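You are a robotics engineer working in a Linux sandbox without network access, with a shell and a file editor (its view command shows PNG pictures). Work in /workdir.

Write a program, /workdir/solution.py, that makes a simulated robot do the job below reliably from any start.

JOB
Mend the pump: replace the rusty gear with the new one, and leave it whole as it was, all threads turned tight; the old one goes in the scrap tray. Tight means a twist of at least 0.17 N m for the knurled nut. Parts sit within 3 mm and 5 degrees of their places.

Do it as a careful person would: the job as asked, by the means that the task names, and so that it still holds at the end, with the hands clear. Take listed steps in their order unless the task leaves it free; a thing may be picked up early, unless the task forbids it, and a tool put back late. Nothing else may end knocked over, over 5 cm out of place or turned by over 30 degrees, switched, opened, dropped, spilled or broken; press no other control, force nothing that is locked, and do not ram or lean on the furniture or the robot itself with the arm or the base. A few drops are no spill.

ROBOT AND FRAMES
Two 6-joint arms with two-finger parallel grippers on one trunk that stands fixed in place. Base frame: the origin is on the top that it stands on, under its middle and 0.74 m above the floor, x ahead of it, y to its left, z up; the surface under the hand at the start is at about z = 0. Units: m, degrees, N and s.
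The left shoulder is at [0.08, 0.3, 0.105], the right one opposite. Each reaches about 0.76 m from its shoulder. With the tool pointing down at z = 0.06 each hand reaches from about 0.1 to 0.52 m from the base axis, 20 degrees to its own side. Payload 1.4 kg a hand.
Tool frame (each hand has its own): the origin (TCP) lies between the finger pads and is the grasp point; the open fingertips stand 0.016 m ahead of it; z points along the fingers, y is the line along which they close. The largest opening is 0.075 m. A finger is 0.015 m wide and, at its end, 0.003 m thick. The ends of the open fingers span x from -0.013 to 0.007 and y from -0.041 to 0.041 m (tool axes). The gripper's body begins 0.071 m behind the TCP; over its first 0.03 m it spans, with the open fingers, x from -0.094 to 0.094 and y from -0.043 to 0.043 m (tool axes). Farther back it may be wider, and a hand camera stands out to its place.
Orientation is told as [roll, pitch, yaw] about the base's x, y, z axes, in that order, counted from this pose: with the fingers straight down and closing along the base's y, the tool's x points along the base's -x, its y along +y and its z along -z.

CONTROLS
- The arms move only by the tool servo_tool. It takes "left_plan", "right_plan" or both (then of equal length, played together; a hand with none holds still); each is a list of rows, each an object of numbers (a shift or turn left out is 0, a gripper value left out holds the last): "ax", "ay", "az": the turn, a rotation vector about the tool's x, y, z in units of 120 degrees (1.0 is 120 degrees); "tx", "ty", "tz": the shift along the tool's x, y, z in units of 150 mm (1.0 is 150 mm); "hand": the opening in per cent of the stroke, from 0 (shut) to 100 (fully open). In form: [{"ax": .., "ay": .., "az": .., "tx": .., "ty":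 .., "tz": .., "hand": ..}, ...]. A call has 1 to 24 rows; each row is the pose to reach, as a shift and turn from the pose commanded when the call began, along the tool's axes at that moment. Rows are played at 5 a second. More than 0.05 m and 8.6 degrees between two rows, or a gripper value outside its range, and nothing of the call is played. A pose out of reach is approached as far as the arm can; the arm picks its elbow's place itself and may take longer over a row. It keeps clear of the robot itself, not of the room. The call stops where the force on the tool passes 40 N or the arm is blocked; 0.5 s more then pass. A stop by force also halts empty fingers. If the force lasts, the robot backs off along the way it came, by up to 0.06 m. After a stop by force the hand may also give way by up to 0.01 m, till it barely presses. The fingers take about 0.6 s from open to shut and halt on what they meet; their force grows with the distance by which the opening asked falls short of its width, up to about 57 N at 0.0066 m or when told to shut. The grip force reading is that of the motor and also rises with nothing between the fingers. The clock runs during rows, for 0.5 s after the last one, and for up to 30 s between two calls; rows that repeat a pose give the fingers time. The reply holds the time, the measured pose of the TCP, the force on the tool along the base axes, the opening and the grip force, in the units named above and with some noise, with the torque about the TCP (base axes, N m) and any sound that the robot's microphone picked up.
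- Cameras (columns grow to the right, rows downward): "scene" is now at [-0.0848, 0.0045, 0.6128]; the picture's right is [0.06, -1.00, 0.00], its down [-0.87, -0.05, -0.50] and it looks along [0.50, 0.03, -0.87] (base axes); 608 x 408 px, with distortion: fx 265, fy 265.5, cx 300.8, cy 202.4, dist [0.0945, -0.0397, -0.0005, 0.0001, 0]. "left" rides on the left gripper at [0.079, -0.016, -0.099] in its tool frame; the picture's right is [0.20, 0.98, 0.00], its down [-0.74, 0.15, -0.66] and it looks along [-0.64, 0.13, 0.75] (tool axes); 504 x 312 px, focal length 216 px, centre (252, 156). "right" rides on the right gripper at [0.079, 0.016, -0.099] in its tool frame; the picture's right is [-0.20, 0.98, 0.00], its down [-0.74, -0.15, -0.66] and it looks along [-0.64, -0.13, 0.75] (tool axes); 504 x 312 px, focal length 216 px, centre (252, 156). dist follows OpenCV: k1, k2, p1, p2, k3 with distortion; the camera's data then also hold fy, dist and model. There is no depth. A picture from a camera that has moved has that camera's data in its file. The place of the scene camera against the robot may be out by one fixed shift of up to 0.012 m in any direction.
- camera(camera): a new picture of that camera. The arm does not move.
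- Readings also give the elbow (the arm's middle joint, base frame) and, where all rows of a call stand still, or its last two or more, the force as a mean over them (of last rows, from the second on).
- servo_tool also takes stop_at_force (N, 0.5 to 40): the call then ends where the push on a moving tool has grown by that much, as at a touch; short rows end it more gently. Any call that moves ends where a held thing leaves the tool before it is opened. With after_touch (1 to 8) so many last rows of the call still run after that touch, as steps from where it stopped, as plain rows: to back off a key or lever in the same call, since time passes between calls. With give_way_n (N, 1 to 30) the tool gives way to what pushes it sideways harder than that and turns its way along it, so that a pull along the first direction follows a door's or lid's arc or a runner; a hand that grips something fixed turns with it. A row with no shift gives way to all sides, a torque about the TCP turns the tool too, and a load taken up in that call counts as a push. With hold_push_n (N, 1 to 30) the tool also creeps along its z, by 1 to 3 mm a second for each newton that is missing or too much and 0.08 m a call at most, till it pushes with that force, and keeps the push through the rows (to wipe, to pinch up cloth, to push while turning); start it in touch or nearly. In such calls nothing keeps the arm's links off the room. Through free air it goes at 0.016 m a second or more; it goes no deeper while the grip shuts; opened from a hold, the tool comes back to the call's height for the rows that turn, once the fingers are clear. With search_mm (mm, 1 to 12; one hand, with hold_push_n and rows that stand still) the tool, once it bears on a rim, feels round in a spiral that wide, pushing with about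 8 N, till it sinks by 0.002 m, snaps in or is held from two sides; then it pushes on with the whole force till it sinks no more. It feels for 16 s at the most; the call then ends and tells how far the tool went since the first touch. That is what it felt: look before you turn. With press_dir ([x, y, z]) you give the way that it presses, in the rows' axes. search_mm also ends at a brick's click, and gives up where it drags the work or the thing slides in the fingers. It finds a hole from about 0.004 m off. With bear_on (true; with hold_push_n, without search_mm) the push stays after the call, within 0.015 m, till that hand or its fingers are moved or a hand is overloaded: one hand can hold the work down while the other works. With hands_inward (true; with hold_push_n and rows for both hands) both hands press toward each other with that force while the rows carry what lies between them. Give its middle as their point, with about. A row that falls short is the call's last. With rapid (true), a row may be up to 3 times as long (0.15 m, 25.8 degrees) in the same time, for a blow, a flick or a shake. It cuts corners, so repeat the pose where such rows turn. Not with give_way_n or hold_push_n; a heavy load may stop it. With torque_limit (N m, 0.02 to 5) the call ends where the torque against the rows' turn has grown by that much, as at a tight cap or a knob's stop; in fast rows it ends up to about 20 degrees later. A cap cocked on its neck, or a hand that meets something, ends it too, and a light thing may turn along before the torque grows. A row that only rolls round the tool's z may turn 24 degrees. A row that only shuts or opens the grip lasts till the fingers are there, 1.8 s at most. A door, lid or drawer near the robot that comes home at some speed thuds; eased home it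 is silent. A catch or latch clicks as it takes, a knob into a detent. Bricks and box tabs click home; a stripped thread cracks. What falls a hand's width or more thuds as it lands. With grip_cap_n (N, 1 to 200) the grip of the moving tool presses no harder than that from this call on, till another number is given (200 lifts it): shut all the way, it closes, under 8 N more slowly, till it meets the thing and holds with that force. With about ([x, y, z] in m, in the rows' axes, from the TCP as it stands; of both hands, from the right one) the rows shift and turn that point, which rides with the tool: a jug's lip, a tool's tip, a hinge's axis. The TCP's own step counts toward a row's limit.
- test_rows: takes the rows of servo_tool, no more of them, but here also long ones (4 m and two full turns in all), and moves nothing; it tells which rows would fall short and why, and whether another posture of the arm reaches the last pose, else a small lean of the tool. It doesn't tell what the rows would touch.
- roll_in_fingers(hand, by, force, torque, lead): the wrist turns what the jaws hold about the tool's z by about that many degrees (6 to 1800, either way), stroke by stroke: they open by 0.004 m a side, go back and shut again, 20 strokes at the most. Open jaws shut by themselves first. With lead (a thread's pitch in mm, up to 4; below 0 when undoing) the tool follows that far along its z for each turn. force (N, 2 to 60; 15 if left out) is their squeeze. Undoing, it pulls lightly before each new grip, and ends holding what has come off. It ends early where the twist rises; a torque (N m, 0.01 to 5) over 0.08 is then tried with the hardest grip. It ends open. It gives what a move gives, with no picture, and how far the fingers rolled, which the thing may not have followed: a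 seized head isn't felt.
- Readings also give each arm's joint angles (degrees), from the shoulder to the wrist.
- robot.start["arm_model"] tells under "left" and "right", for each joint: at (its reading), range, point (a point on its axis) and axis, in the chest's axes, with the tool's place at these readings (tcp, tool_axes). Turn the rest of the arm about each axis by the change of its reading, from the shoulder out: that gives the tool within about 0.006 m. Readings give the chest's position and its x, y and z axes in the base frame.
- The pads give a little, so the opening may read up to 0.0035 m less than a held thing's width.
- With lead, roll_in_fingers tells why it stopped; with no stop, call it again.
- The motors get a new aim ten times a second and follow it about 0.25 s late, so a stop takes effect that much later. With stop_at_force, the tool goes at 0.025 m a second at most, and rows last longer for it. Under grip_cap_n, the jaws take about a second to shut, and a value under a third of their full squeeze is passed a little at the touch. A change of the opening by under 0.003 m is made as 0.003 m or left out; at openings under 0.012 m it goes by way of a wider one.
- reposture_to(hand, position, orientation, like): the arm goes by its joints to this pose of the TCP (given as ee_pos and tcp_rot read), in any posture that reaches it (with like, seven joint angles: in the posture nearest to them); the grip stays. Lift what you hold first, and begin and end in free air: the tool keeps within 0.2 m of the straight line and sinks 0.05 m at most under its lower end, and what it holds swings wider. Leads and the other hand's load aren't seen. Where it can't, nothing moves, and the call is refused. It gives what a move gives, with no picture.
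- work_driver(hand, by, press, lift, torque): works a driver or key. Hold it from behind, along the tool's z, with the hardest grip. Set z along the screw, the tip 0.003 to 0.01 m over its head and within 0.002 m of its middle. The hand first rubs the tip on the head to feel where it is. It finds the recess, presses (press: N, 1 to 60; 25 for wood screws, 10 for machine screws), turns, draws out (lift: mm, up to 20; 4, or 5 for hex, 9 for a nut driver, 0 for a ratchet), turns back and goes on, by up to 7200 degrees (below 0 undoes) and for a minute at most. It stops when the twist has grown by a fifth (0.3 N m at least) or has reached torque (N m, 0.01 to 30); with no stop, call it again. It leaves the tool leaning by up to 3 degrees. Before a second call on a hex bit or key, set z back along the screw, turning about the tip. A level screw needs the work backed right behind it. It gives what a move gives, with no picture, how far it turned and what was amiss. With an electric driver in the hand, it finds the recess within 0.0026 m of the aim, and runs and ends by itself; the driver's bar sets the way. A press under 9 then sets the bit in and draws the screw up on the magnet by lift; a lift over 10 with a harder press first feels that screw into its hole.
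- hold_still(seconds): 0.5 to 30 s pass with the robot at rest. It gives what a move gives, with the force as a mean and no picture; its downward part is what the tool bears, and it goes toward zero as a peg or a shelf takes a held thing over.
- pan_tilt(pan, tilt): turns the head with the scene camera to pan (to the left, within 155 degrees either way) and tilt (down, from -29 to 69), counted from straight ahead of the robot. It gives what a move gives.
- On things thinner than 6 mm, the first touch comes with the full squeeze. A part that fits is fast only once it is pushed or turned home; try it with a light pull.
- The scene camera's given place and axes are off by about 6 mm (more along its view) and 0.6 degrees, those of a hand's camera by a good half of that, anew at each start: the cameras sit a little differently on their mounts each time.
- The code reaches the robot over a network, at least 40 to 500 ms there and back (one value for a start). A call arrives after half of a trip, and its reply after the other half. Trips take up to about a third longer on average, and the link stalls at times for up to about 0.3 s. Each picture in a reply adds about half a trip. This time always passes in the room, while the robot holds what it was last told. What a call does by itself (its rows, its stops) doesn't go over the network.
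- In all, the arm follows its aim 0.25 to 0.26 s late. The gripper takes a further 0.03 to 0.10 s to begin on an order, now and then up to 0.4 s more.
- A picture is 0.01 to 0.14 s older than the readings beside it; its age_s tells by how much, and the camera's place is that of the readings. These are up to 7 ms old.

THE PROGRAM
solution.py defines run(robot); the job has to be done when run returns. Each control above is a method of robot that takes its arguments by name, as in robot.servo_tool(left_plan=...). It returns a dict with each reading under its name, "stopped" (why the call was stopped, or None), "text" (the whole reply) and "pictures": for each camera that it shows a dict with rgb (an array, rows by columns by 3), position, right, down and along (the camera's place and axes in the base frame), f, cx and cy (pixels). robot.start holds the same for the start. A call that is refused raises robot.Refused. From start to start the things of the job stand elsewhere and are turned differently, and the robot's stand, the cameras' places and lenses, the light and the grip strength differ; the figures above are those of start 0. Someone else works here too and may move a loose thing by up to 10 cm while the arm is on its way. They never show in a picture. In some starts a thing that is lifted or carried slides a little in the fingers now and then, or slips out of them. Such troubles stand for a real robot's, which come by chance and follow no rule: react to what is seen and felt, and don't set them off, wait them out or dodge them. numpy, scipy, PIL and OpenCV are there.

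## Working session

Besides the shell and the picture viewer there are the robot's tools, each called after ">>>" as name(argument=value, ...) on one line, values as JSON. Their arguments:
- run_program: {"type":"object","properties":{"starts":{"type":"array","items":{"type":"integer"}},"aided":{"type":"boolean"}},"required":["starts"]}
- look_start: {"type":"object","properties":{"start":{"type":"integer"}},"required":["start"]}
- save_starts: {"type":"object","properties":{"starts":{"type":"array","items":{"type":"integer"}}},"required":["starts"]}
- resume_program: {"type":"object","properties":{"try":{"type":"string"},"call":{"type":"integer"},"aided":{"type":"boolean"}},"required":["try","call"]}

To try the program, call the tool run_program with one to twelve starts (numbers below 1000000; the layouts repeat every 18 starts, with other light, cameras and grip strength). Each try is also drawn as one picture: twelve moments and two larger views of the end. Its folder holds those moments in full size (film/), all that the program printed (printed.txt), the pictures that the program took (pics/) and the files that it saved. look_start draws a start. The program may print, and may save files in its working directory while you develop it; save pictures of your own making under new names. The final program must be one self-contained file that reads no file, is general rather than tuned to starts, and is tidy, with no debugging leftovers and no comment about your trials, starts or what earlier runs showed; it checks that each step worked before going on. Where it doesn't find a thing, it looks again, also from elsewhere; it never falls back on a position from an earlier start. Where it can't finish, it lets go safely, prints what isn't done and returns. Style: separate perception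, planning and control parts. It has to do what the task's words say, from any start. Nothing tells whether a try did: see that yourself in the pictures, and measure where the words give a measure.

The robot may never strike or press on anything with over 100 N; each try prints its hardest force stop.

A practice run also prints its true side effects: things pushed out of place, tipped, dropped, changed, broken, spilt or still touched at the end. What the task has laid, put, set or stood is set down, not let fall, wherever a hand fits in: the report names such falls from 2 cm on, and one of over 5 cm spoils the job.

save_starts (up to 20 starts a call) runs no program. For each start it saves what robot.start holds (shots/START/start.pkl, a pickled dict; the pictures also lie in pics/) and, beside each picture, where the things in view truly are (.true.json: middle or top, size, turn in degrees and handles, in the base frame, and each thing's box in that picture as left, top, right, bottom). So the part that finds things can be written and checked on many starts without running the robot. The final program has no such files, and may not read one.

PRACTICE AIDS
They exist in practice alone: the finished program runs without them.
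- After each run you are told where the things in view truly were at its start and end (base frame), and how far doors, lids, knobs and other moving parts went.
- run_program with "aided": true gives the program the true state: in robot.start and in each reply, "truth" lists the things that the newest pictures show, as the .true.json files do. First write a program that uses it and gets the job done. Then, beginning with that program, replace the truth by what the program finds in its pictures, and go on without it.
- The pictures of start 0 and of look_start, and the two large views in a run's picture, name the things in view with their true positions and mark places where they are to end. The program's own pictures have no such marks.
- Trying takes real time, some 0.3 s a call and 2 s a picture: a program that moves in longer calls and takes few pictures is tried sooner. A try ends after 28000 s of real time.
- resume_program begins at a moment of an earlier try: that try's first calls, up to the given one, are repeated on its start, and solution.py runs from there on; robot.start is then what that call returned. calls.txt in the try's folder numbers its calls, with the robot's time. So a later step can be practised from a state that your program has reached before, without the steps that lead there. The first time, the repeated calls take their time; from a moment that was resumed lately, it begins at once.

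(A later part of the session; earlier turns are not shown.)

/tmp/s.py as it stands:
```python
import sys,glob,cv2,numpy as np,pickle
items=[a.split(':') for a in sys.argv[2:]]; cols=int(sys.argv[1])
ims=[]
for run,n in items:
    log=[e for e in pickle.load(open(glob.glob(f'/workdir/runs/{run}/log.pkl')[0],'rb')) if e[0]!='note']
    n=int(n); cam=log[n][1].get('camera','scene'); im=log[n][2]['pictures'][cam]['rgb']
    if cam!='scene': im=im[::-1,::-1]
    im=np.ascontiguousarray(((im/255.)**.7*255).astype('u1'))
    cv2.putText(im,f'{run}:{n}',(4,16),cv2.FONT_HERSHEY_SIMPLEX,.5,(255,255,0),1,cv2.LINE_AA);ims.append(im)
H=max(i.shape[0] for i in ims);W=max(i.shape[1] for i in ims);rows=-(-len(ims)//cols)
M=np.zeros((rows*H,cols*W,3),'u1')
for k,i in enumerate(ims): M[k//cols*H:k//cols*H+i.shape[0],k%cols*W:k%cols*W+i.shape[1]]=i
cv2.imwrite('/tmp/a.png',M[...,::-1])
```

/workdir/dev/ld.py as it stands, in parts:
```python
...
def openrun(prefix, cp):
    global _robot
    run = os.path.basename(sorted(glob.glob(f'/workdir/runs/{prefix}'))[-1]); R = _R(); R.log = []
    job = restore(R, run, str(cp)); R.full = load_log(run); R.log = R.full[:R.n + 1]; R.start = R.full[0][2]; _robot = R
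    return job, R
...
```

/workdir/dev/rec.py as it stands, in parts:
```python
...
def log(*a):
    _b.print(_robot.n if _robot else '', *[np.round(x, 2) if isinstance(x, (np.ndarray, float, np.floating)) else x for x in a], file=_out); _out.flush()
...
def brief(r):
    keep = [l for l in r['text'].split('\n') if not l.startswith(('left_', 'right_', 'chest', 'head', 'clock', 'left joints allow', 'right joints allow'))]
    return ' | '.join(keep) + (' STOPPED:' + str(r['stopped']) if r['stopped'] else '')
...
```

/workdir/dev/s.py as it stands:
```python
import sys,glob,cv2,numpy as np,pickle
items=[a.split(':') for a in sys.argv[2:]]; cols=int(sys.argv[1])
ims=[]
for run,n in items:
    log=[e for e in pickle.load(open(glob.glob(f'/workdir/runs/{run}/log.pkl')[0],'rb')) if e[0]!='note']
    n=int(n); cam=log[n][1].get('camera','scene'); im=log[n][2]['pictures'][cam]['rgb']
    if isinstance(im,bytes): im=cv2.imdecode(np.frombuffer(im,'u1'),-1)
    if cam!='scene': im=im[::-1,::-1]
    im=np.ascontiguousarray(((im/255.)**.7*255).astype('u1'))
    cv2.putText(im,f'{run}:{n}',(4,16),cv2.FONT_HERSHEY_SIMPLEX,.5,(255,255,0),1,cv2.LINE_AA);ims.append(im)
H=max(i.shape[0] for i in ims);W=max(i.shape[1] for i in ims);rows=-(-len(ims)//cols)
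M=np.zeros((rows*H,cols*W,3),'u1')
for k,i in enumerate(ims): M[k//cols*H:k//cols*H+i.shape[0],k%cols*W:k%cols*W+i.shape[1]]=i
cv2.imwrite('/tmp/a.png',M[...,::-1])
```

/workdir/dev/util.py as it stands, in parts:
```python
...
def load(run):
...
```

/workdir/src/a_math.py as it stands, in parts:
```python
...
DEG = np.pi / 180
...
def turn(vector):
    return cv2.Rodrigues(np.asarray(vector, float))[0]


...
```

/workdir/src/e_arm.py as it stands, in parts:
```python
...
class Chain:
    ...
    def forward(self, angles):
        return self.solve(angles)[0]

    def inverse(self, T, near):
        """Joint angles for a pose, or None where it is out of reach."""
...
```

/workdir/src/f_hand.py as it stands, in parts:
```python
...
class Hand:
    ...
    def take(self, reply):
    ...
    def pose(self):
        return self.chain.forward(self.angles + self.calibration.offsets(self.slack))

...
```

```bash
cd /workdir; python3 - <<'E'
import pickle
L=[e for e in pickle.load(open('/workdir/runs/037_start37/log.pkl','rb')) if e[0]!='note']
for n in [*range(430,439),*range(452,461)]:
    r=L[n][2]
    if 'left_opening' in r: print(n,L[n][0],r['left_opening'],r['left_finger_force'],r['left_ee_pos'],r['left_force'],r['left_moment'],r['left_joint angles'])
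E
grep -h "push " runs/037_start32/log.txt runs/037_start43/log.txt | cut -c1-120
```

```text
431 servo_tool 0.0327 58.4 [0.342, 0.169, 0.0901] [0.3, -1.8, 7.5] [-0.03, 0.08, -0.1] [31.9, 16.0, 0.0, 94.6, 72.0, 90.2, -57.9]
432 servo_tool 0.0327 58.4 [0.3414, 0.1677, 0.09] [1.2, -1.9, 11.5] [-0.07, 0.1, -0.07] [32.3, 15.5, 0.0, 95.2, 71.4, 90.5, -57.7]
433 servo_tool 0.0327 58.4 [0.3416, 0.1686, 0.0893] [1.8, -2.4, 15.7] [-0.06, 0.12, 0.02] [32.1, 14.9, 0.0, 96.0, 70.6, 90.4, -57.8]
434 servo_tool 0.0327 57.9 [0.3415, 0.1686, 0.0891] [0.2, -3.1, 17.7] [-0.06, 0.13, -0.05] [32.1, 14.4, 0.0, 96.7, 69.9, 90.4, -57.8]
435 servo_tool 0.0327 57.5 [0.3414, 0.1686, 0.0888] [-0.6, -3.9, 22.1] [-0.07, 0.15, -0.03] [32.1, 13.8, 0.0, 97.5, 69.1, 90.4, -57.8]
436 servo_tool 0.0327 57.7 [0.3411, 0.1686, 0.088] [-2.9, -2.9, 25.0] [-0.17, 0.04, -0.02] [32.2, 13.3, 0.0, 98.2, 68.3, 90.5, -57.8]
437 servo_tool 0.0327 57.7 [0.3399, 0.1696, 0.0843] [-1.5, -2.8, 28.2] [-0.14, 0.11, -0.04] [32.2, 13.2, 0.0, 99.2, 67.6, 90.5, -57.8]
438 servo_tool 0.0327 58.5 [0.3419, 0.1685, 0.09] [-5.2, 1.5, 1.0] [0.0, -0.09, 0.0] [32.0, 15.6, 0.0, 95.1, 71.5, 90.3, -58.0]
452 servo_tool 0.0205 58.3 [0.3407, 0.1699, 0.0972] [1.8, 0.2, 3.7] [-0.03, 0.06, -0.01] [31.6, 15.0, 0.0, 94.1, 73.1, 89.5, -58.4]
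453 servo_tool 0.0205 57.2 [0.3413, 0.1712, 0.0969] [3.2, -2.4, 9.5] [-0.04, 0.04, 0.0] [31.3, 14.7, 0.0, 94.4, 72.8, 89.6, -58.5]
454 servo_tool 0.0205 58.0 [0.3411, 0.1714, 0.0967] [1.9, -3.1, 13.6] [-0.09, 0.1, 0.0] [31.3, 14.3, 0.0, 95.0, 72.2, 89.6, -58.5]
455 servo_tool 0.0205 57.6 [0.341, 0.1716, 0.0963] [2.5, -2.7, 16.2] [-0.07, 0.17, -0.04] [31.3, 13.4, 0.0, 96.1, 71.1, 89.5, -58.5]
456 servo_tool 0.0205 58.1 [0.3407, 0.1717, 0.096] [1.8, -2.1, 19.5] [-0.09, 0.27, -0.05] [31.3, 12.9, 0.0, 96.7, 70.4, 89.6, -58.2]
457 servo_tool 0.0205 58.0 [0.3406, 0.1717, 0.0958] [-0.1, -2.0, 23.4] [-0.06, 0.41, 0.03] [31.4, 12.5, 0.0, 97.2, 69.9, 89.7, -58.3]
458 servo_tool 0.0205 58.0 [0.3393, 0.1725, 0.0943] [-1.3, -2.1, 27.0] [-0.1, 0.51, -0.02] [31.4, 12.1, 0.0, 98.1, 69.3, 89.7, -58.3]
459 servo_tool 0.0205 57.9 [0.339, 0.1727, 0.0912] [-1.2, -2.7, 29.5] [-0.14, 0.47, -0.04] [31.4, 12.0, 0.0, 98.9, 68.6, 89.8, -58.3]
460 servo_tool 0.0205 57.9 [0.3413, 0.1714, 0.097] [-5.0, 1.5, 1.2] [0.01, -0.14, 0.01] [31.4, 14.4, 0.0, 94.8, 72.4, 89.7, -58.4]
410    push 8.0 [ 0.03  0.89  1.95  0.34 -0.41 -0.21] [ 3.3 -2.7  9.6] 
411    push 15.0 [ 0.11  1.21  1.36  0.05 -0.75 -0.02] [ 3.9 -2.3 12.8] 
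412    push 22.0 [-0.09  1.37  1.08 -0.4  -1.56  0.09] [ 1.3 -1.3 15.6] 
413    push 29.0 [-0.11  1.39  0.99 -0.68 -1.96  0.08] [ 2.1 -2.5 19.6] 
414    push 36.0 [-0.13  1.45  0.45 -1.01 -2.47 -0.31] [-0.1 -3.2 22.2] 
415    push 43.0 [-0.8   1.99 -0.72 -0.98 -2.68  0.16] [-1.5 -1.7 25.9] heard: snap
426    push 8.0 [-0.49  0.52  1.32  0.18 -0.16  0.2 ] [ 0.3 -0.9  9.2] 
427    push 15.0 [-0.4   0.65  0.87 -0.04 -0.52  0.2 ] [ 1.4 -3.6 15.3] 
428    push 22.0 [-0.78  1.34  0.18 -0.51 -1.25  0.24] [ 0.6 -1.6 19.2] 
429    push 29.0 [-0.73  1.57 -0.45 -0.62 -1.49  0.19] [-0.9 -2.2 23.2] 
430    push 36.0 [-1.19  2.05 -3.18 -0.76 -1.71  0.29] [-3.1 -1.  26. ] heard: snap
```

```bash
cd /workdir; sed -n '/===== 8/,/===== 10/p' runs/037_start41/log.txt | grep -v "in hand\|travelled\|  pump\|settled\|CHECKP\| lead " | cut -c1-150 | awk '!/down/ || NR%3==0' | head -110
```

```text
150 ===== 8 scrap the rusty gear clock 350.2 cpu 19
155 closed on rusty gear 10.7 50.2
156 drawn 12.0 10.02 [-0.2 -0.3 -2.9] 
157 drawn 24.0 20.98 [-0.5  0.5 -3.8] 
158 drawn 36.0 33.08 [ 0.9 -0.6 -3.4] 
158 INJECT rusty gear 3 28
159 SLIPPED rusty gear 0.0 [361.58 123.79  99.11] 
159 TROUBLE 2 scrap the rusty gear | the rusty gear slipped from the fingers | discard > scrap > travel > inject > check_hold
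162    rise rusty gear 12.43 0.28 0.15 T:(339,140,28 y-79 t64)
164    rise rusty gear 12.35 0.14 0.17 T:(339,140,28 y-79 t64)
166    hunt view 0.66 T:(339,140,28 y-79 t64)
168    hunt view 0.64 T:(339,140,28 y-79 t64)
170    hunt view 0.65 T:(339,140,28 y-79 t64)
172    hunt view 0.66 T:(339,140,28 y-79 t64)
172    CLOSE rusty gear 1.15 [356.87 138.63  51.35] 63.52 -150.82
172 grip rusty gear pinch 0 lean 16.52 tool tilt 47.0 heading -80.2 o 27.0
174    spot rusty gear fallen 0.35 [362.46 124.53  44.33  -6.25  63.38] [ 3.06  0.55  0.38  0.24 -0.57  0.94] T:(339,140,28 y-79 t64)
176    spot rusty gear fallen 0.37 [362.47 124.71  44.15  -5.94  63.13] [ 0.01  0.18 -0.18  0.29 -0.15  0.43] T:(339,140,28 y-79 t64)
178 at grip [-0.36 -0.4   0.29  0.21 -0.37 -0.61]
179 closed on rusty gear 11.7 50.3
183    held at [  -5.6  -284.73   50.91] 15.27 hold [-4.45  0.55 35.98] T:(331,-133,40 y52 t14)
183    spot scrap tray  0.62 [ 373.32 -163.5     1.3    -1.13    0.43] [ 0.35 -8.1   1.3  -0.34  0.26 -0.78] T:(360,-160,0 y-90 t0)
186 lowered [-1.84  1.74  1.23  0.07  0.08 -0.14] [ 4.9 -5.9  2.5] -3.14
191    hunt view 0.0 T:(334,-143,4 y49 t0)
193    hunt view 0.83 T:(334,-143,4 y49 t0)
195    hunt view 0.0 T:(334,-143,4 y49 t0)
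197    hunt view 0.85 T:(334,-143,4 y49 t0)
197    CLOSE rusty gear 2.1 [ 348.74 -144.66   22.51] 1.37 12.43
197 ===== 9 put in the new gear clock 474.1 cpu 64
199 drive gear 24.73 0.19
199 grip new gear pinch 0 lean 0.0 tool tilt 0.0 heading -23.45 o 27.0
201    spot new gear  0.53 [259.27 238.25  -1.14  21.16   0.01] [ 1.07 -0.38 -0.91  0.    0.   -0.39] T:(239,238,0 y-14 t0)
203    spot new gear  0.5 [260.17 237.83  -1.39  20.93   0.  ] [ 0.9  -0.43 -0.25  0.   -0.   -0.23] T:(239,238,0 y-14 t0)
206 at grip [-0.04 -0.47 -0.73 -0.11  0.19 -0.18]
207 closed on new gear 10.8 50.0
209    held at [-99.05  86.18  10.96] 0.65 hold [-0.3   0.09 38.18] T:(241,237,11 y-14 t0)
211    held at [  1.19 -15.68  60.27] 0.12 hold [-0.19  0.15 38.02] T:(341,135,61 y-41 t0)
213    held at [  6.67 -18.27  52.29] 1.96 hold [-0.23  0.14 37.88] T:(346,132,52 y-36 t2)
218    down 40.0 [ 8.79 -6.03 18.96 -1.12 -1.75  0.08] [ 5.4 -0.5  7.1] 
219    held at [  8.86 -21.01  44.93] 2.11 hold [-0.28  0.19 37.91] T:(349,130,45 y-36 t2)
219 blocked [ 9.42 -5.61 19.13 -1.16 -1.9   0.07]
221    held at [  6.99 -18.33  50.4 ] 1.56 hold [-0.35  0.19 37.93] T:(347,132,50 y-36 t2)
227    held at [  7.62 -19.67  44.54] 1.84 hold [-0.35  0.23 37.92] T:(347,130,45 y-36 t2)
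227 blocked [ 7.68 -5.11 19.1  -1.04 -1.71 -0.16]
229    held at [  7.12 -19.02  45.64] 1.35 hold [-0.32  0.2  37.93] T:(346,131,46 y-36 t2)
235    held at [  5.34 -18.6   44.86] 1.65 hold [-0.35  0.18 37.92] T:(344,132,46 y-36 t2)
235 blocked [ 5.11 -3.84 19.11 -0.86 -1.34  0.07]
237    held at [  3.59 -19.1   48.07] 0.47 hold [-0.34  0.12 37.93] T:(344,132,49 y-34 t1)
242    down 39.11 [ 5.   -3.85 18.84 -1.38 -1.42  1.96] [ 5.6 -4.6  4.9] 
243    held at [  5.   -18.84  44.85] 1.94 hold [-0.34  0.13 37.92] T:(344,131,45 y-34 t2)
243 blocked [ 4.91 -4.37 19.07 -1.4  -1.41  1.92]
245    held at [  1.71 -19.13  47.4 ] 0.83 hold [-0.36  0.11 37.97] T:(342,132,48 y-37 t1)
251    held at [  2.77 -18.54  44.83] 1.19 hold [-0.31  0.18 37.93] T:(342,131,46 y-38 t2)
251 blocked [ 2.16 -4.25 19.12 -0.76 -0.92 -2.11]
253    held at [  0.92 -17.52  48.31] 0.49 hold [-0.3   0.12 37.95] T:(341,133,49 y-39 t1)
259    held at [  1.74 -18.2   44.62] 1.05 hold [-0.36  0.14 37.92] T:(341,132,46 y-39 t2)
259 blocked [ 1.7  -3.19 19.02 -0.92 -0.52 -3.14]
261    held at [  1.35 -18.77  49.24] 0.39 hold [-0.38  0.15 37.9 ] T:(341,132,49 y-34 t1)
266    down 39.02 [ 2.66 -3.85 18.63 -0.44 -0.72  3.3 ] [ 7.5 -6.2  7.9] 
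267    held at [  2.68 -18.88  44.67] 0.9 hold [-0.41  0.14 37.87] T:(343,132,46 y-33 t2)
267 blocked [ 3.08 -3.83 19.24 -0.53 -0.84  3.17]
269    held at [  1.37 -17.58  49.42] 0.71 hold [-0.47  0.15 37.95] T:(341,132,49 y-36 t1)
275    held at [  2.35 -18.49  44.84] 1.01 hold [-0.45  0.1  37.92] T:(342,132,46 y-36 t2)
275 blocked [ 2.3  -3.4  19.07 -0.82 -0.68 -0.27]
277    held at [  2.56 -17.08  47.13] 0.51 hold [-0.37  0.15 37.9 ] T:(342,133,48 y-36 t1)
283    held at [  3.89 -15.99  44.94] 1.15 hold [-0.32  0.15 37.87] T:(344,134,45 y-36 t2)
283 blocked [ 3.91 -1.09 19.12 -0.79 -0.81  0.1 ]
285    held at [-23.91   3.47  51.65] 6.58 hold [-0.62  0.15 37.95] T:(318,154,50 y-36 t6)
290    down 39.12 [-22.17  12.27  20.02   2.75   4.44  -0.22] [-1.1  1.1 -0.2] 
291    held at [-22.15  -2.74  45.98] 5.28 hold [-0.65  0.16 37.98] T:(318,148,46 y-36 t4)
291 blocked [-23.08  13.64  20.08   3.13   4.24  -0.41]
293    held at [-14.1   -2.27  53.84] 4.41 hold [-0.64  0.11 38.03] T:(327,147,54 y-36 t3)
298    held at [-10.37  -6.14  52.97] 3.07 hold [-0.59  0.2  38.03] T:(330,144,54 y-36 t2)
298 blocked [-10.38   8.93  27.15   1.75   2.74   0.43]
300    held at [-12.89  -8.63  59.78] 2.55 hold [-0.7   0.21 38.02] T:(328,141,60 y-36 t2)
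307    held at [-15.85  -7.16  44.68] 3.36 hold [-0.48  0.16 37.96] T:(324,143,46 y-36 t3)
307 blocked [-17.22   8.43  19.24   1.71   3.03   0.09]
308 drawn 12.0 15.86 [-0.6  0.1 -4.3] 
308 TROUBLE 3 put in the new gear | the new gear does not go in | install_gear > install > put_in
310 parking new gear [248. 222.   0.] tilt 0.0 lean 0.46
310 INJECT new gear 6 12
311 SLIPPED new gear 0.0 [245.15 221.98  53.41] 
311 TROUBLE 4 put in the new gear | the new gear slipped from the fingers | recover > park > travel > inject > check_hold
317    hunt view 0.68 T:(159,196,0 y13 t0)
319    hunt view 0.73 T:(159,196,0 y13 t0)
323    hunt view 0.67 T:(159,196,0 y13 t0)
325    hunt view 0.76 T:(159,196,0 y13 t0)
325    CLOSE new gear 2.06 [176.82 197.34  16.37] 2.08 -95.8
327 drive gear 28.05 0.69
331 grip new gear pinch 0 lean 0.0 tool tilt 0.0 heading -17.8 o 27.0
333    spot new gear fallen 0.55 [177.26 196.41  -0.42  12.05   0.57] [ 0.81 -1.41 -0.2  -0.03  0.57 -0.15] T:(159,196,0 y13 t0)
335    spot new gear fallen 0.53 [178.83 196.67  -0.71  12.26   0.34] [ 1.56  0.25 -0.29  0.16 -0.3   0.2 ] T:(159,196,0 y13 t0)
337 at grip [ 0.19 -0.43 -0.4  -0.36 -0.33 -0.07]
338 closed on new gear 10.7 49.9
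340    held at [-184.8    48.36   13.59] 1.08 hold [-0.75  0.14 37.8 ] T:(156,199,12 y13 t1)
341 STOP stopped in row 4 (left hand): the held thing left the tool; the commanded pose is now the measured one STOPPED:stopped in row 4 (left hand): 
341 SLIPPED new gear 0.0 [169.27 204.15  61.91] stopped in row 4 (left hand): the held thing left the tool; the commanded pose is now the measured one
341 TROUBLE 5 put in the new gear | the new gear slipped from the fingers | install_gear > install > put_in > travel > check_hold
348    hunt view 0.64 T:(153,203,0 y13 t0)
350    hunt view 0.74 T:(153,203,0 y13 t0)
354    hunt view 0.68 T:(153,203,0 y13 t0)
356    hunt view 0.89 T:(153,203,0 y13 t0)
356    CLOSE new gear 1.9 [170.43 205.3   16.64] 2.23 84.27
358 drive gear 28.09 0.69
359 grip new gear pinch 0 lean 0.0 tool tilt 0.0 heading -77.73 o 27.0
361    spot new gear fallen 0.48 [172.02 205.02  -0.14  12.32   0.65] [ 1.53 -0.92 -0.19 -0.58  0.29  0.05] T:(153,203,0 y13 t0)
363    spot new gear fallen 0.48 [172.62 203.19  -0.41  12.71   0.71] [ 0.6  -1.82 -0.27 -0.71  0.    0.39] T:(153,203,0 y13 t0)
366 at grip [-6.63 -0.93 -3.07 -0.86  0.82  3.17]
367 closed on new gear 10.8 49.9
369    held at [-182.46   48.91   11.96] 0.94 hold [-0.31 -0.19 39.93] T:(159,199,11 y16 t1)
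```

```bash
cd /workdir; grep -n "travelled\|settled\|STOP" runs/037_start41/log.txt | awk -F: '{print $2 $3}' | awk '$1>150 && $1<420' | cut -c1-110 | head -70; cat src/e_arm.py | sed -n 68,129p
```

```text
151 travelled 17 rows [-0.69  1.6  -2.16  0.51  0.34 -0.1 ]
154    settled [-0.28 -0.22 -1.68  0.07  0.44  0.06] 0
161 travelled 9 rows [-0.62 -0.7   1.71 -0.23 -0.03  0.05]
163 travelled 10 rows [ 1.15 -0.17  0.09 -0.15 -0.21 -0.04]
165 travelled 8 rows [-0.47  1.74 -2.38  0.29  0.28 -0.09]
167 travelled 13 rows [ 0.31 -0.33  2.49 -0.41 -0.21  0.16]
169 travelled 14 rows [ 0.24  0.14  1.02 -0.18  0.01 -0.15]
171 travelled 13 rows [ 0.97 -0.52  0.44 -0.21 -0.36  0.21]
173 travelled 16 rows [ 0.98 -0.82  0.52 -0.72 -0.01 -0.18]
177    settled [-0.18  0.32  0.58  0.17 -0.    0.04] 1
182 travelled 40 rows [ 0.71 -2.75  4.84 -0.97 -0.21 -0.29]
190 travelled 14 rows [-1.31 -0.67 -8.74  0.51  0.41 -0.02]
192 travelled 9 rows [-0.8   0.76 -1.63  0.48  0.12 -0.01]
194 travelled 9 rows [ 0.5  -1.62 -4.72  0.28  0.1  -0.11]
196 travelled 8 rows [-1.2   2.25  1.6   0.31  0.37  0.13]
198 travelled 11 rows [-3.72  0.1  -1.5   0.1   1.29  0.11]
200 travelled 5 rows [-2.34  2.46 -4.31  0.11  0.73  0.13]
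205    settled [ 0.24 -0.78 -2.47  0.1   0.35 -0.18] 1
210 travelled 19 rows [-1.06  0.56  1.89  0.38  0.24  0.4 ]
217    settled [-7.56  4.19  0.74  0.82  1.41 -0.06] 3
225    settled [-6.32  3.05  0.35  0.74  1.2   0.31] 3
233    settled [-3.69  3.08  0.85  0.47  0.7   0.06] 3
241    settled [-2.78  3.    0.45  0.59  0.32  0.03] 3
249    settled [-2.7   3.48  0.69  0.49  0.46  0.6 ] 3
257    settled [-0.69  3.2   0.21  0.68  0.19  0.16] 3
265    settled [-1.51  2.19 -0.68  0.27  0.38  0.18] 3
273    settled [-1.19  2.45 -0.62  0.43  0.36  0.1 ] 3
281    settled [-2.43  3.26 -0.07  0.81  0.52 -0.03] 3
289    settled [ 16.65 -11.9   -2.78  -2.67  -3.61  -0.04] 3
297    settled [12.24 -8.92 -3.94 -1.63 -2.61 -0.21] 3
304    settled [ 8.98 -6.92 -1.97 -1.39 -1.93  0.36] 3
316 travelled 4 rows [ 6.14 -3.39  0.13 -0.23 -0.66  0.16]
318 travelled 9 rows [ 2.44 -4.08  1.59 -1.15 -0.79  0.13]
322 travelled 11 rows [ 5.48 -5.74 -2.46 -1.59 -1.34 -0.24]
324 travelled 8 rows [-1.27 -1.88 -1.93 -0.55  0.74  0.2 ]
326 travelled 9 rows [ 2.19 -0.5  -3.49 -0.18 -0.07  0.03]
332 travelled 7 rows [ 1.46  0.54  0.04  0.32 -0.07  0.16]
336    settled [ 0.62  0.12  0.39 -0.28 -0.2  -0.01] 1
341 STOP stopped in row 4 (left hand) the held thing left the tool; the commanded pose is now the measured one
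341 SLIPPED new gear 0.0 [169.27 204.15  61.91] stopped in row 4 (left hand) the held thing left the tool; the
347 travelled 13 rows [ 5.74 -4.38 -4.58 -1.09 -1.2   0.29]
349 travelled 13 rows [ 3.72 -7.13 -3.91 -1.63 -0.9  -0.04]
353 travelled 11 rows [ 2.9  -1.86 -1.38 -1.03 -1.15 -0.37]
355 travelled 8 rows [ 0.65 -3.12 -2.14 -0.43 -0.29  0.32]
357 travelled 9 rows [ 0.96  1.57 -2.87  0.34 -0.26  0.32]
360 travelled 10 rows [ 3.13 -7.14 -2.6  -1.4  -0.42  0.23]
365    settled [ 1.17 -3.89 -5.86 -1.38 -0.64  0.79] 1
371 travelled 25 rows [ 1.22  1.44 -0.6   0.42 -0.04  0.23]
378    settled [ 7.34 -4.2  -0.01 -0.94 -1.47  0.08] 3
386    settled [ 6.13 -1.94 -0.06 -0.29 -1.4   0.19] 3
394    settled [-1.36  0.31 -0.34 -0.02  0.23 -0.28] 3
403 travelled 17 rows [-0.06 -0.34 -0.87  0.33  0.5   0.19]
408    settled [ 2.31  0.3  -1.9  -0.09 -0.94  0.01] 1
413 travelled 19 rows [ 1.72  3.17  5.27  0.77 -0.73  0.1 ]

class Calibration:
    """Joint offsets, the first joint's backlash and the camera's mount, from sightings of things that stand still."""
    NOISE = np.r_[[0.7 * MM] * 3, [0.2 * DEG] * 3]
    DOUBT = np.r_[[2.2 * DEG] * 6, 0.1 * DEG, [0.25 * MM] * 3, [0.35 * DEG] * 3]
    USUAL = np.r_[np.zeros(6), 0.17 * DEG, np.zeros(6)]

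    def __init__(self, chain, mount):
        self.chain, self.rough_mount = chain, mount
        self.values = self.USUAL.copy()
        self.sightings, self.marks = [], {}

    def offsets(self, slack, values=None):
        values = self.values if values is None else values
        return values[:6] + np.r_[slack * values[6], np.zeros(5)]

    def mount(self, values=None):
        values = self.values if values is None else values
        return twist_pose(values[7:13]) @ self.rough_mount

    def add(self, name, rough, doubt, angles, slack, seen):
        """Takes in that a thing, standing level on the bench near `rough`, was `seen` at this pose in the camera."""
        self.marks.setdefault(name, (rough, np.asarray(doubt)))
        self.sightings.append((name, angles, slack, seen))
        names = list(self.marks)
        doubt = np.concatenate([self.DOUBT] + [self.marks[n][1] for n in names])
        usual = np.r_[self.USUAL, np.zeros(3 * len(names))]

        def place(values, name):
            x, y, yaw = values[13 + 3 * names.index(name):][:3]
            return moved(self.marks[name][0], (x, y, 0), (0, 0, yaw))

        def misfit(values):
            rows = [gap(place(values, n), self.chain.forward(a + self.offsets(s, values)) @ self.mount(values) @ T)
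                    / self.NOISE for n, a, s, T in self.sightings]
            return np.concatenate(rows + [(values - usual) / doubt])

        values = np.r_[self.values, np.zeros(3 * len(names))]
        for _ in range(3):
            now = misfit(values)
            slopes = np.array([(misfit(values + step) - now) / 1e-6 for step in np.eye(len(values)) * 1e-6]).T
            values = values - np.linalg.lstsq(slopes, now, rcond=None)[0]
        self.values = values[:13]
        return place(values, name)


class Friction:
    """How far each joint trails its aim: a sag that drifts with posture and load, and a friction either way."""

    def __init__(self):
        self.state = np.array([[0, -0.2, 0, 0.05, 0, 0], [0.3, 0.75, 0.72, 0.6, 0.42, 0.38]]).T * DEG
        self.spread = np.tile(np.diag([0.2 * DEG, 0.15 * DEG]) ** 2, (6, 1, 1))

    def lag(self, way):
        return self.state[:, 0] + way * self.state[:, 1]

    def learn(self, way, lag):
        for k in np.flatnonzero(way):
            spread, row = self.spread[k] + np.diag([0.07 * DEG, 0.015 * DEG]) ** 2, np.array([1, way[k]])
            gain = spread @ row / (row @ spread @ row + (0.16 * DEG) ** 2)
            self.state[k] += gain * np.clip(lag[k] - row @ self.state[k], -0.5 * DEG, 0.5 * DEG)
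            self.spread[k] = spread - np.outer(gain, row @ spread)
```

```bash
cd /workdir; cat > /tmp/t.py <<'E'
exec(open('/workdir/dev/ld.py').read())
job,R=openrun('037_start41','8'); H=job.mechanic.hand; C=H.chain
cmd=C.forward(H.aim); aim=H.aim
for n in range(R.n+1,300):
    nm,kw,r=R.full[n]
    if nm=='servo_tool':
        w=kw['left_plan'][-1]
        cmd=cmd@pose(np.array([w['tx'],w['ty'],w['tz']])*.15,turn(np.array([w['ax'],w['ay'],w['az']])*120*DEG))
        H.take(r); aim=C.inverse(cmd,H.angles)
        if n<228 or n>278: log(n,len(kw['left_plan']),'rapid' if kw.get('rapid') else '     ',np.round(H.angles/DEG),(aim-H.angles)/DEG,np.round(H.force),r['left_joint angles'][2],brief(r))
    elif nm!='camera': log(n,nm)
E
OMP_NUM_THREADS=1 python3 /tmp/t.py | cut -c1-170
```

```text
151 18 rapid [ 29.  25.  82.  78.  86. -12.] [ 0.29  0.6   0.49 -0.31  0.08  0.31] [0. 1. 2.] 0.0 
153 3       [ 29.  26.  84.  75.  87. -12.] [-0.06  0.42  0.28 -0.22  0.15 -0.17] [-1.  0.  0.] 0.0 
154 4       [ 29.  26.  88.  71.  87. -12.] [ 0.27  0.79  0.14 -0.14 -0.23  0.42] [ 1. -0.  2.] 0.0 
155 2       [ 29.  26.  88.  72.  87. -12.] [ 0.2   0.38  0.14 -0.29 -0.18  0.33] [-1.  2.  1.] 0.0 
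156 4       [ 29.  26.  85.  74.  87. -12.] [ 0.27 -1.01 -0.76  0.76 -0.12  0.41] [-0. -0. -3.] 0.0 
157 4       [ 29.  26.  83.  77.  87. -12.] [ 0.26 -1.23 -0.72  0.78  0.25  0.43] [-0.  0. -4.] 0.0 
158 5       [ 29.  26.  80.  80.  87. -12.] [ 0.17 -1.29 -0.61  0.68 -0.23  0.36] [ 1. -1. -3.] 0.0 
159 7       [30. 26. 71. 86. 87. -9.] [ 0.25  0.51 -0.23 -0.32 -0.01  0.33] [-4.  3. -2.] 0.0 
160 2       [30. 26. 71. 86. 87. -9.] [ 0.21  0.   -0.22  0.23  0.19  0.01] [-0.  1.  0.] 0.0 
161 10 rapid [ 31.  20.  89.  77.  87. -47.] [ 0.35  0.33  0.21 -0.03  0.01 -0.28] [2. 0. 1.] 0.0 
163 11 rapid [ 31.  19.  89.  77.  87. -52.] [ 0.23  0.51  0.28 -0.38 -0.08 -0.46] [ 1. -0.  3.] 0.0 
165 9 rapid [ 32.  21.  81.  83.  87. -47.] [ 0.17 -0.6   0.85 -0.44  0.02  0.13] [ 4. -1.  2.] 0.0 
167 14 rapid [27. 22. 82. 82. 87. 37.] [-0.25 -0.91  0.28 -0.21  0.19  0.31] [ 8. -4.  2.] 0.0 
169 15 rapid [ 32.  21.  83.  82.  87. -42.] [ 0.13 -0.7   0.24 -0.13 -0.21 -0.67] [ 4. -3.  2.] 0.0 
171 14 rapid [26. 21. 83. 82. 87. 32.] [-0.24 -0.84  0.43 -0.55 -0.07  0.4 ] [ 3. -1.  1.] 0.0 
173 17 rapid [  4.  -2. 121.  51.  43. -74.] [-0.47  0.83  0.2  -0.33 -0.87 -0.79] [ 0. -0.  2.] 0.0 
175 4       [  8.  -1. 124.  43.  43. -68.] [ 0.31  0.32  0.59 -0.83  0.45  0.48] [0. 1. 1.] 0.0 
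177 2       [  8.  -1. 125.  41.  44. -67.] [ 0.34 -0.78  0.49 -0.54  0.63  0.5 ] [3. 1. 1.] 0.0 
178 4       [ 10.  -0. 126.  36.  45. -63.] [ 0.42  0.43  0.36 -0.24  0.59 -0.31] [0. 3. 3.] 0.0 
179 2       [ 10.  -0. 126.  36.  44. -64.] [0.53 0.73 0.54 0.15 1.32 0.66] [-0.  5.  6.] 0.0 
180 3       [ 11.  -1. 125.  38.  45. -64.] [ 0.15 -1.42 -1.32  1.68  0.63  0.66] [ 2. -0. -6.] 0.0 
181 24       [36. 30. 62. 75. 71. 27.] [ 0.    0.21 -0.6   0.16 -0.14  0.43] [-8.  5. -6.] 0.0 
182 17       [51. 51. 42. 81. 86. 80.] [ 0.23 -0.93 -0.53 -0.43  0.02  0.17] [ 1. -2. -2.] 0.0 
184 5       [52. 53. 42. 79. 86. 80.] [ 0.2  -0.07  0.5  -1.56 -0.6   0.24] [-3.  2. -0.] 0.0 
185 4       [51. 52. 47. 75. 86. 80.] [-0.14 -1.37  0.58 -0.9  -0.3  -0.07] [ 5. -6.  1.] 0.0 
186 4       [52. 51. 51. 71. 86. 80.] [ 0.22 -0.28 -0.02 -1.02 -0.28  0.41] [ 5. -6.  2.] 0.0 
187 2       [52. 51. 51. 71. 86. 80.] [ 0.07 -0.33 -0.28  0.11 -0.09 -0.04] [ 2. -2.  0.] 0.0 
188 2       [51. 51. 51. 71. 86. 80.] [ 0.14 -0.39 -0.2   0.06  0.01 -0.05] [ 1.  0. -2.] 0.0 
189 5       [51. 50. 45. 79. 86. 80.] [-0.19 -1.52 -0.56  0.56 -0.03 -0.41] [ 1. -2. -2.] 0.0 
190 15 rapid [ 58.  49.  37.  84.  87. -48.] [ 0.39 -1.13  1.28 -0.69  0.27 -0.41] [-2.  4. -3.] 0.0 
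192 10 rapid [54. 48. 39. 82. 86. 38.] [-0.11 -0.88  0.25 -0.26 -0.14  0.37] [ 4. -7.  3.] 0.0 
194 10 rapid [ 58.  53.  35.  83.  87. -43.] [ 0.39  1.07 -1.13  0.51  0.39 -0.54] [-4.  8. -2.] 0.0 
196 9 rapid [54. 54. 35. 82. 86. 33.] [-0.21  0.34 -1.01  0.34 -0.34  0.43] [ 3. -4.  2.] 0.0 
198 12 rapid [ 30.  20.  85.  80.  87. -33.] [-0.16 -0.63  0.06  0.38 -0.25 -0.35] [ 5. -3.  2.] 0.0 
200 6 rapid [ 18.  -3. 118.  70.  87. -10.] [-0.63 -0.64  1.   -0.64 -0.4   0.07] [ 3. -1.  2.] 0.0 
202 4       [ 18.  -2. 123.  64.  87. -10.] [-0.61  0.76  0.36 -0.57 -0.34 -0.97] [-0. -0.  2.] 0.0 
204 2       [ 17.  -1. 124.  63.  87. -11.] [-0.31  0.56  0.31 -0.53 -0.21 -0.29] [-1. -1.  1.] 0.0 
205 2       [ 17.  -2. 124.  63.  87. -11.] [ 0.41 -0.11 -0.69  0.17  0.28  0.26] [ 0.  0. -4.] 0.0 
206 4       [ 17.  -0. 126.  59.  87. -11.] [ 0.32  0.84  0.29 -0.54  0.14  0.12] [-1.  2.  3.] 0.0 
207 2       [ 17.  -0. 126.  59.  87. -11.] [ 0.34  0.79  0.31 -0.61  0.21  0.13] [-1.  2.  3.] 0.0 
208 3       [ 18.  -1. 124.  62.  87. -10.] [ 0.16 -0.61 -0.88  0.83  0.2  -0.01] [-0.  1. -4.] 0.0 
210 20       [ 30.  25.  81.  79.  87. -20.] [ 0.37 -0.54 -0.26  0.41 -0.12 -0.08] [ 4. -1.  1.] 0.0 
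212 3       [ 29.  25.  83.  76.  87. -16.] [-0.16 -0.44  0.25  1.08  0.39  0.57] [ 5. -4.  1.] 0.0 
214 2       [ 29.  25.  83.  76.  87. -16.] [0.31 1.07 0.59 2.07 0.35 0.72] [-0.  1.  2.] 0.0 
215 2       [ 29.  25.  83.  75.  87. -15.] [-0.16  1.17  0.6   2.89 -0.16  0.68] [ 4. -3.  4.] 0.0 
216 2       [ 30.  25.  83.  75.  87. -16.] [ 0.27  1.2   0.61  3.08  0.21 -0.12] [0. 1. 2.] 0.0 
217 2       [ 29.  26.  83.  75.  87. -15.] [-0.21  1.03  0.72  3.25 -0.32  0.54] [-1.  0.  1.] 0.0 
218 5       [ 29.  26.  83.  74.  87. -15.] [ 0.31  1.02  1.59  1.14 -0.22  0.42] [ 5. -0.  7.] 0.0 
220 3       [ 30.  26.  82.  76.  87. -16.] [ 0.27 -0.51 -0.53  2.92  0.18 -0.03] [ 4. -2. -1.] 0.0 
222 2       [ 30.  26.  82.  76.  87. -15.] [ 0.27 -0.63  1.02  2.93 -0.4   0.61] [ 6. -2.  2.] 0.0 
223 2       [ 29.  25.  83.  76.  87. -15.] [-0.18 -0.54  0.94  3.43 -0.34  0.6 ] [ 6. -4.  2.] 0.0 
224 2       [ 30.  25.  83.  76.  87. -15.] [0.32 0.95 0.99 3.82 0.15 0.56] [-1.  2.  2.] 0.0 
225 2       [ 29.  25.  83.  76.  87. -16.] [-0.2   0.94  1.04  3.93 -0.29  0.13] [ 2. -2.  3.] 0.0 
226 5       [ 30.  25.  84.  75.  87. -16.] [0.28 1.07 1.96 1.66 0.3  0.65] [ 6. -2.  8.] 0.0 
279 2       [ 29.  25.  83.  76.  87. -15.] [-0.76  0.66  0.98  7.25  1.99 -0.23] [ 4. -7.  2.] 0.0 
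280 2       [ 29.  25.  83.  76.  87. -15.] [-0.76  0.59  1.15  7.35  2.15  0.51] [ 1. -4.  2.] 0.0 
281 2       [ 29.  25.  83.  76.  87. -15.] [-0.72 -0.7   1.14  7.64  2.34  0.49] [ 6. -6. -2.] 0.0 
282 5       [ 29.  25.  84.  75.  87. -15.] [-0.64  0.99  1.88  5.01  2.12 -0.46] [ 6. -7.  6.] 0.0 
284 3       [ 29.  26.  83.  83.  89. -14.] [ 0.26  0.32 -0.88  1.03  0.52  0.36] [-5.  2. -3.] 0.0 
286 5       [ 30.  26.  82.  83.  88. -14.] [ 0.32  0.07 -0.53 -0.06 -0.13  0.44] [-4.  3. -2.] 0.0 
287 4       [ 30.  26.  83.  82.  88. -14.] [ 0.17 -0.83  0.08  0.05 -0.34  0.42] [ 3. -1. -1.] 0.0 
288 4       [ 29.  26.  83.  82.  88. -14.] [-0.29  0.49 -1.    0.17 -0.14 -0.19] [-3.  1. -2.] 0.0 
289 4       [ 30.  26.  82.  82.  87. -14.] [ 0.24  0.21 -0.69  0.05 -0.28  0.42] [-3.  3. -2.] 0.0 
290 9       [ 29.  26.  84.  81.  87. -14.] [ 0.39 -0.53  0.47 -1.35 -0.19 -0.13] [-1.  1. -0.] 0.0 
292 6       [ 28.  27.  81.  83.  87. -15.] [-0.02  0.3  -0.76 -0.04 -0.16  0.04] [-5.  1. -2.] 0.0 
294 4       [ 29.  27.  82.  82.  87. -14.] [ 0.4  -1.    0.19  0.2  -0.11  0.31] [ 4. -2.  0.] 0.0 
295 4       [ 29.  27.  81.  82.  87. -14.] [ 0.24 -0.87 -0.25 -0.15 -0.05 -0.16] [ 1. -0. -1.] 0.0 
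296 3       [ 29.  27.  82.  82.  88. -14.] [-0.3   0.35  0.32 -0.08  0.31  0.39] [-0. -0.  1.] 0.0 
297 4       [ 29.  27.  81.  81.  87. -14.] [-0.04 -0.88 -0.64  0.07 -0.16  0.4 ] [ 0. -0. -2.] 0.0 
299 3       [ 29.  26.  81.  82.  87. -14.] [ 0.34 -1.07 -0.81  0.32 -0.23  0.48] [ 1.  0. -3.] 0.0 
```

```bash
cd /workdir; python3 - <<'E'
import pickle
L=[e for e in pickle.load(open('/workdir/runs/037_start41/log.pkl','rb')) if e[0]!='note']
for n in [208,210,212,214,215,216,217,218,220,225,241,257,273,281,282,284,286,290]:
    r=L[n][2]
    print(n,r['left_ee_pos'],r['left_force'],r['left_moment'],r['left_joint angles'],r['clock'])
print(L[281][2]['text']); print(L[281][1]); print(L[284][1])
E
python3 dev/s.py 2 037_start41:211 037_start41:277 037_start41:283 037_start41:285
```

```text
208 [0.2394, 0.2415, 0.0495] [-0.3, 1.1, -3.7] [-0.07, -0.04, -0.01] [17.7, -1.3, 0.0, 124.4, 61.8, 86.8, -10.5] 494.1
210 [0.342, 0.1438, 0.098] [4.5, -1.4, 1.2] [0.07, 0.07, 0.05] [29.9, 25.2, 0.0, 80.7, 79.1, 86.5, -20.3] 499.5
212 [0.3462, 0.143, 0.0897] [5.0, -4.3, 1.1] [0.07, 0.01, -0.08] [29.2, 24.9, 0.0, 82.8, 75.7, 86.6, -16.2] 501.4
214 [0.345, 0.1422, 0.0896] [-0.4, 1.4, 1.5] [-0.01, 0.04, -0.09] [29.5, 25.0, 0.0, 82.7, 75.9, 86.9, -15.6] 503.1
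215 [0.3467, 0.1424, 0.0869] [4.0, -3.1, 3.8] [0.08, -0.06, -0.11] [29.2, 25.3, 0.0, 82.8, 75.4, 86.7, -15.4] 504.2
216 [0.3462, 0.1414, 0.0866] [0.3, 0.6, 2.5] [-0.06, -0.05, 0.02] [29.5, 25.3, 0.0, 82.8, 75.4, 87.0, -15.6] 505.4
217 [0.3471, 0.1424, 0.0859] [-1.0, 0.0, 1.0] [0.06, -0.15, -0.05] [29.2, 25.5, 0.0, 82.7, 75.5, 86.9, -15.4] 506.6
218 [0.3476, 0.14, 0.0825] [5.4, -0.5, 7.1] [-0.11, -0.01, -0.09] [29.5, 25.6, 0.0, 83.4, 74.3, 86.8, -15.3] 508.3
220 [0.3455, 0.1418, 0.088] [3.5, -2.3, -1.2] [-0.04, -0.11, 0.01] [29.5, 25.5, 0.0, 82.4, 76.1, 87.0, -15.6] 510.2
225 [0.345, 0.1434, 0.0859] [2.1, -1.9, 3.0] [0.06, -0.03, -0.04] [29.3, 25.4, 0.0, 83.0, 75.6, 86.8, -15.8] 515.4
241 [0.3434, 0.1441, 0.0862] [6.5, -4.9, 0.2] [0.01, -0.11, -0.09] [29.0, 26.0, 0.0, 82.3, 76.7, 86.7, -13.7] 533.1
257 [0.3409, 0.1459, 0.0862] [5.1, -5.4, 2.7] [0.01, -0.1, -0.13] [29.5, 25.0, 0.0, 83.7, 76.3, 86.7, -18.0] 550.9
273 [0.341, 0.1457, 0.0875] [2.8, -4.5, 3.0] [-0.01, -0.12, -0.02] [29.2, 25.5, 0.0, 82.9, 76.9, 87.0, -14.4] 568.4
281 [0.3423, 0.147, 0.0864] [5.5, -6.4, -1.6] [-0.15, -0.22, -0.1] [28.8, 25.2, 0.0, 83.5, 76.2, 86.8, -14.6] 577.2
282 [0.3434, 0.1473, 0.083] [5.6, -7.4, 6.5] [0.0, -0.2, -0.05] [28.7, 25.1, 0.0, 84.2, 75.1, 87.0, -14.5] 578.9
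284 [0.3194, 0.162, 0.0922] [-4.8, 2.3, -3.2] [-0.12, -0.01, -0.02] [29.4, 26.2, 0.0, 83.1, 83.1, 88.8, -13.9] 580.8
286 [0.323, 0.1564, 0.0926] [-3.6, 3.4, -2.2] [0.07, 0.05, -0.03] [29.5, 26.4, 0.0, 82.3, 82.7, 88.0, -13.8] 583.1
290 [0.3205, 0.1559, 0.0865] [-1.1, 1.1, -0.2] [0.08, 0.05, 0.07] [29.5, 26.0, 0.0, 84.2, 81.0, 87.2, -14.1] 590.3
clock: 577.2
left_ee_pos: [0.3423, 0.147, 0.0864]
left_tcp_rot: [-4.3, 3.9, -43.4]
left_force: [5.5, -6.4, -1.6]
left_moment: [-0.15, -0.22, -0.1]
left_opening: 0.0107
left_finger_force: 49.9
left_joint angles: [28.8, 25.2, 0.0, 83.5, 76.2, 86.8, -14.6]
left_elbow: [0.1761, 0.236, 0.3441]
right_ee_pos: [0.2473, -0.4371, 0.1252]
right_tcp_rot: [-0.5, -0.6, -35.1]
right_force: [0.0, 0.0, 0.3]
right_moment: [0.03, 0.01, 0.04]
right_opening: 0.075
right_finger_force: 0.0
right_joint angles: [-35.8, 0.3, 0.0, 104.1, 75.0, 90.5, -0.7]
right_elbow: [0.0769, -0.313, 0.3688]
left joints allow a turn about the tool's z of: [100.0, -140.0]
chest position: [-0.0001, -0.0001, 0.105]
chest axes: [[1.0, 0.0, 0.0], [0.0, 1.0, 0.0], [0.0, 0.0, 1.0]]
head pan, tilt: [1.7, 56.9]
{'left_plan': [{'tx': 0.01720637716301293, 'ty': -0.0015070496259013875, 'tz': -0.04124348004885425, 'ax': -0.0037267677623103097, 'ay': -0.008684798813899896, 'az': 0.00015117448476021457}, {'tx': 0.01720637716301293, 'ty': -0.0015070496259013875, 'tz': -0.04124348004885425, 'ax': -0.0037267677623103097, 'ay': -0.008684798813899896, 'az': 0.00015117448476021457}]}
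{'left_plan': [{'tx': -0.006519595221885777, 'ty': -0.05015149294417154, 'tz': -0.0841924758137567, 'ax': -0.00289000046052706, 'ay': 0.0013684579732290477, 'az': 0.00039857242895922126}, {'tx': 0.0013763710020014974, 'ty': -0.06094270065839624, 'tz': -0.1020583585597749, 'ax': -0.003448315218349557, 'ay': 0.006246583159214696, 'az': 0.0006313666407823326}, {'tx': 0.0013763710020014974, 'ty': -0.06094270065839624, 'tz': -0.1020583585597749, 'ax': -0.003448315218349557, 'ay': 0.006246583159214696, 'az': 0.0006313666407823326}]}
```

View /tmp/a.png

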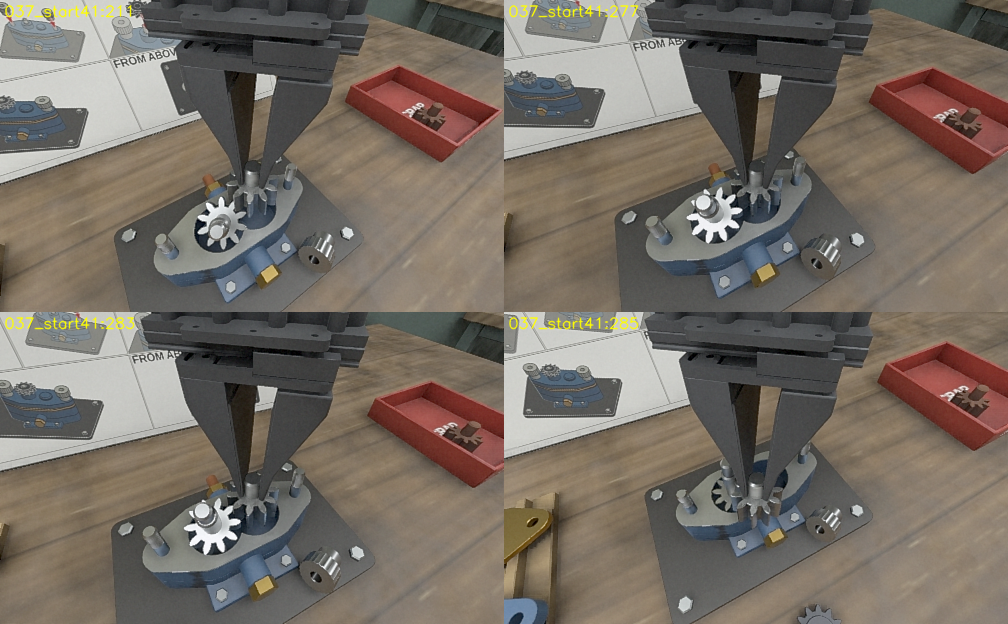

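```bash
cd /workdir; python3 - <<'E'
import pickle
L=[e for e in pickle.load(open('/workdir/runs/037_start41/log.pkl','rb')) if e[0]!='note']
last=None
for n,(a,b,r) in enumerate(L):
    if a=='camera' and 145<n<400:
        s=[(t['centre'],t['yaw'],t['tilt']) for t in r.get('truth') or [] if 'long drive' in t['name']]
        if s and s!=last: print(n,s); last=s
E
python3 dev/s.py 2 037_start41:152 037_start41:164 037_start41:176 037_start41:199
```

```text
152 [([0.34, 0.165, 0.056], -91.0, 0)]
162 [([0.34, 0.166, 0.056], -88.0, 0)]
183 [([0.332, 0.165, 0.066], -68.0, 31)]
213 [([0.332, 0.166, 0.066], -67.0, 31)]
219 [([0.332, 0.165, 0.067], -66.0, 30)]
221 [([0.331, 0.169, 0.066], -65.0, 34)]
227 [([0.331, 0.168, 0.066], -65.0, 29)]
229 [([0.331, 0.168, 0.067], -67.0, 28)]
235 [([0.332, 0.167, 0.068], -69.0, 24)]
243 [([0.332, 0.167, 0.068], -69.0, 23)]
245 [([0.332, 0.168, 0.068], -71.0, 22)]
251 [([0.332, 0.168, 0.069], -71.0, 21)]
253 [([0.333, 0.168, 0.069], -73.0, 19)]
269 [([0.333, 0.168, 0.069], -74.0, 19)]
283 [([0.333, 0.168, 0.069], -74.0, 18)]
285 [([0.341, 0.165, 0.056], -115.0, 0)]
298 [([0.34, 0.165, 0.056], -115.0, 0)]
398 [([0.34, 0.165, 0.056], -116.0, 0)]
```

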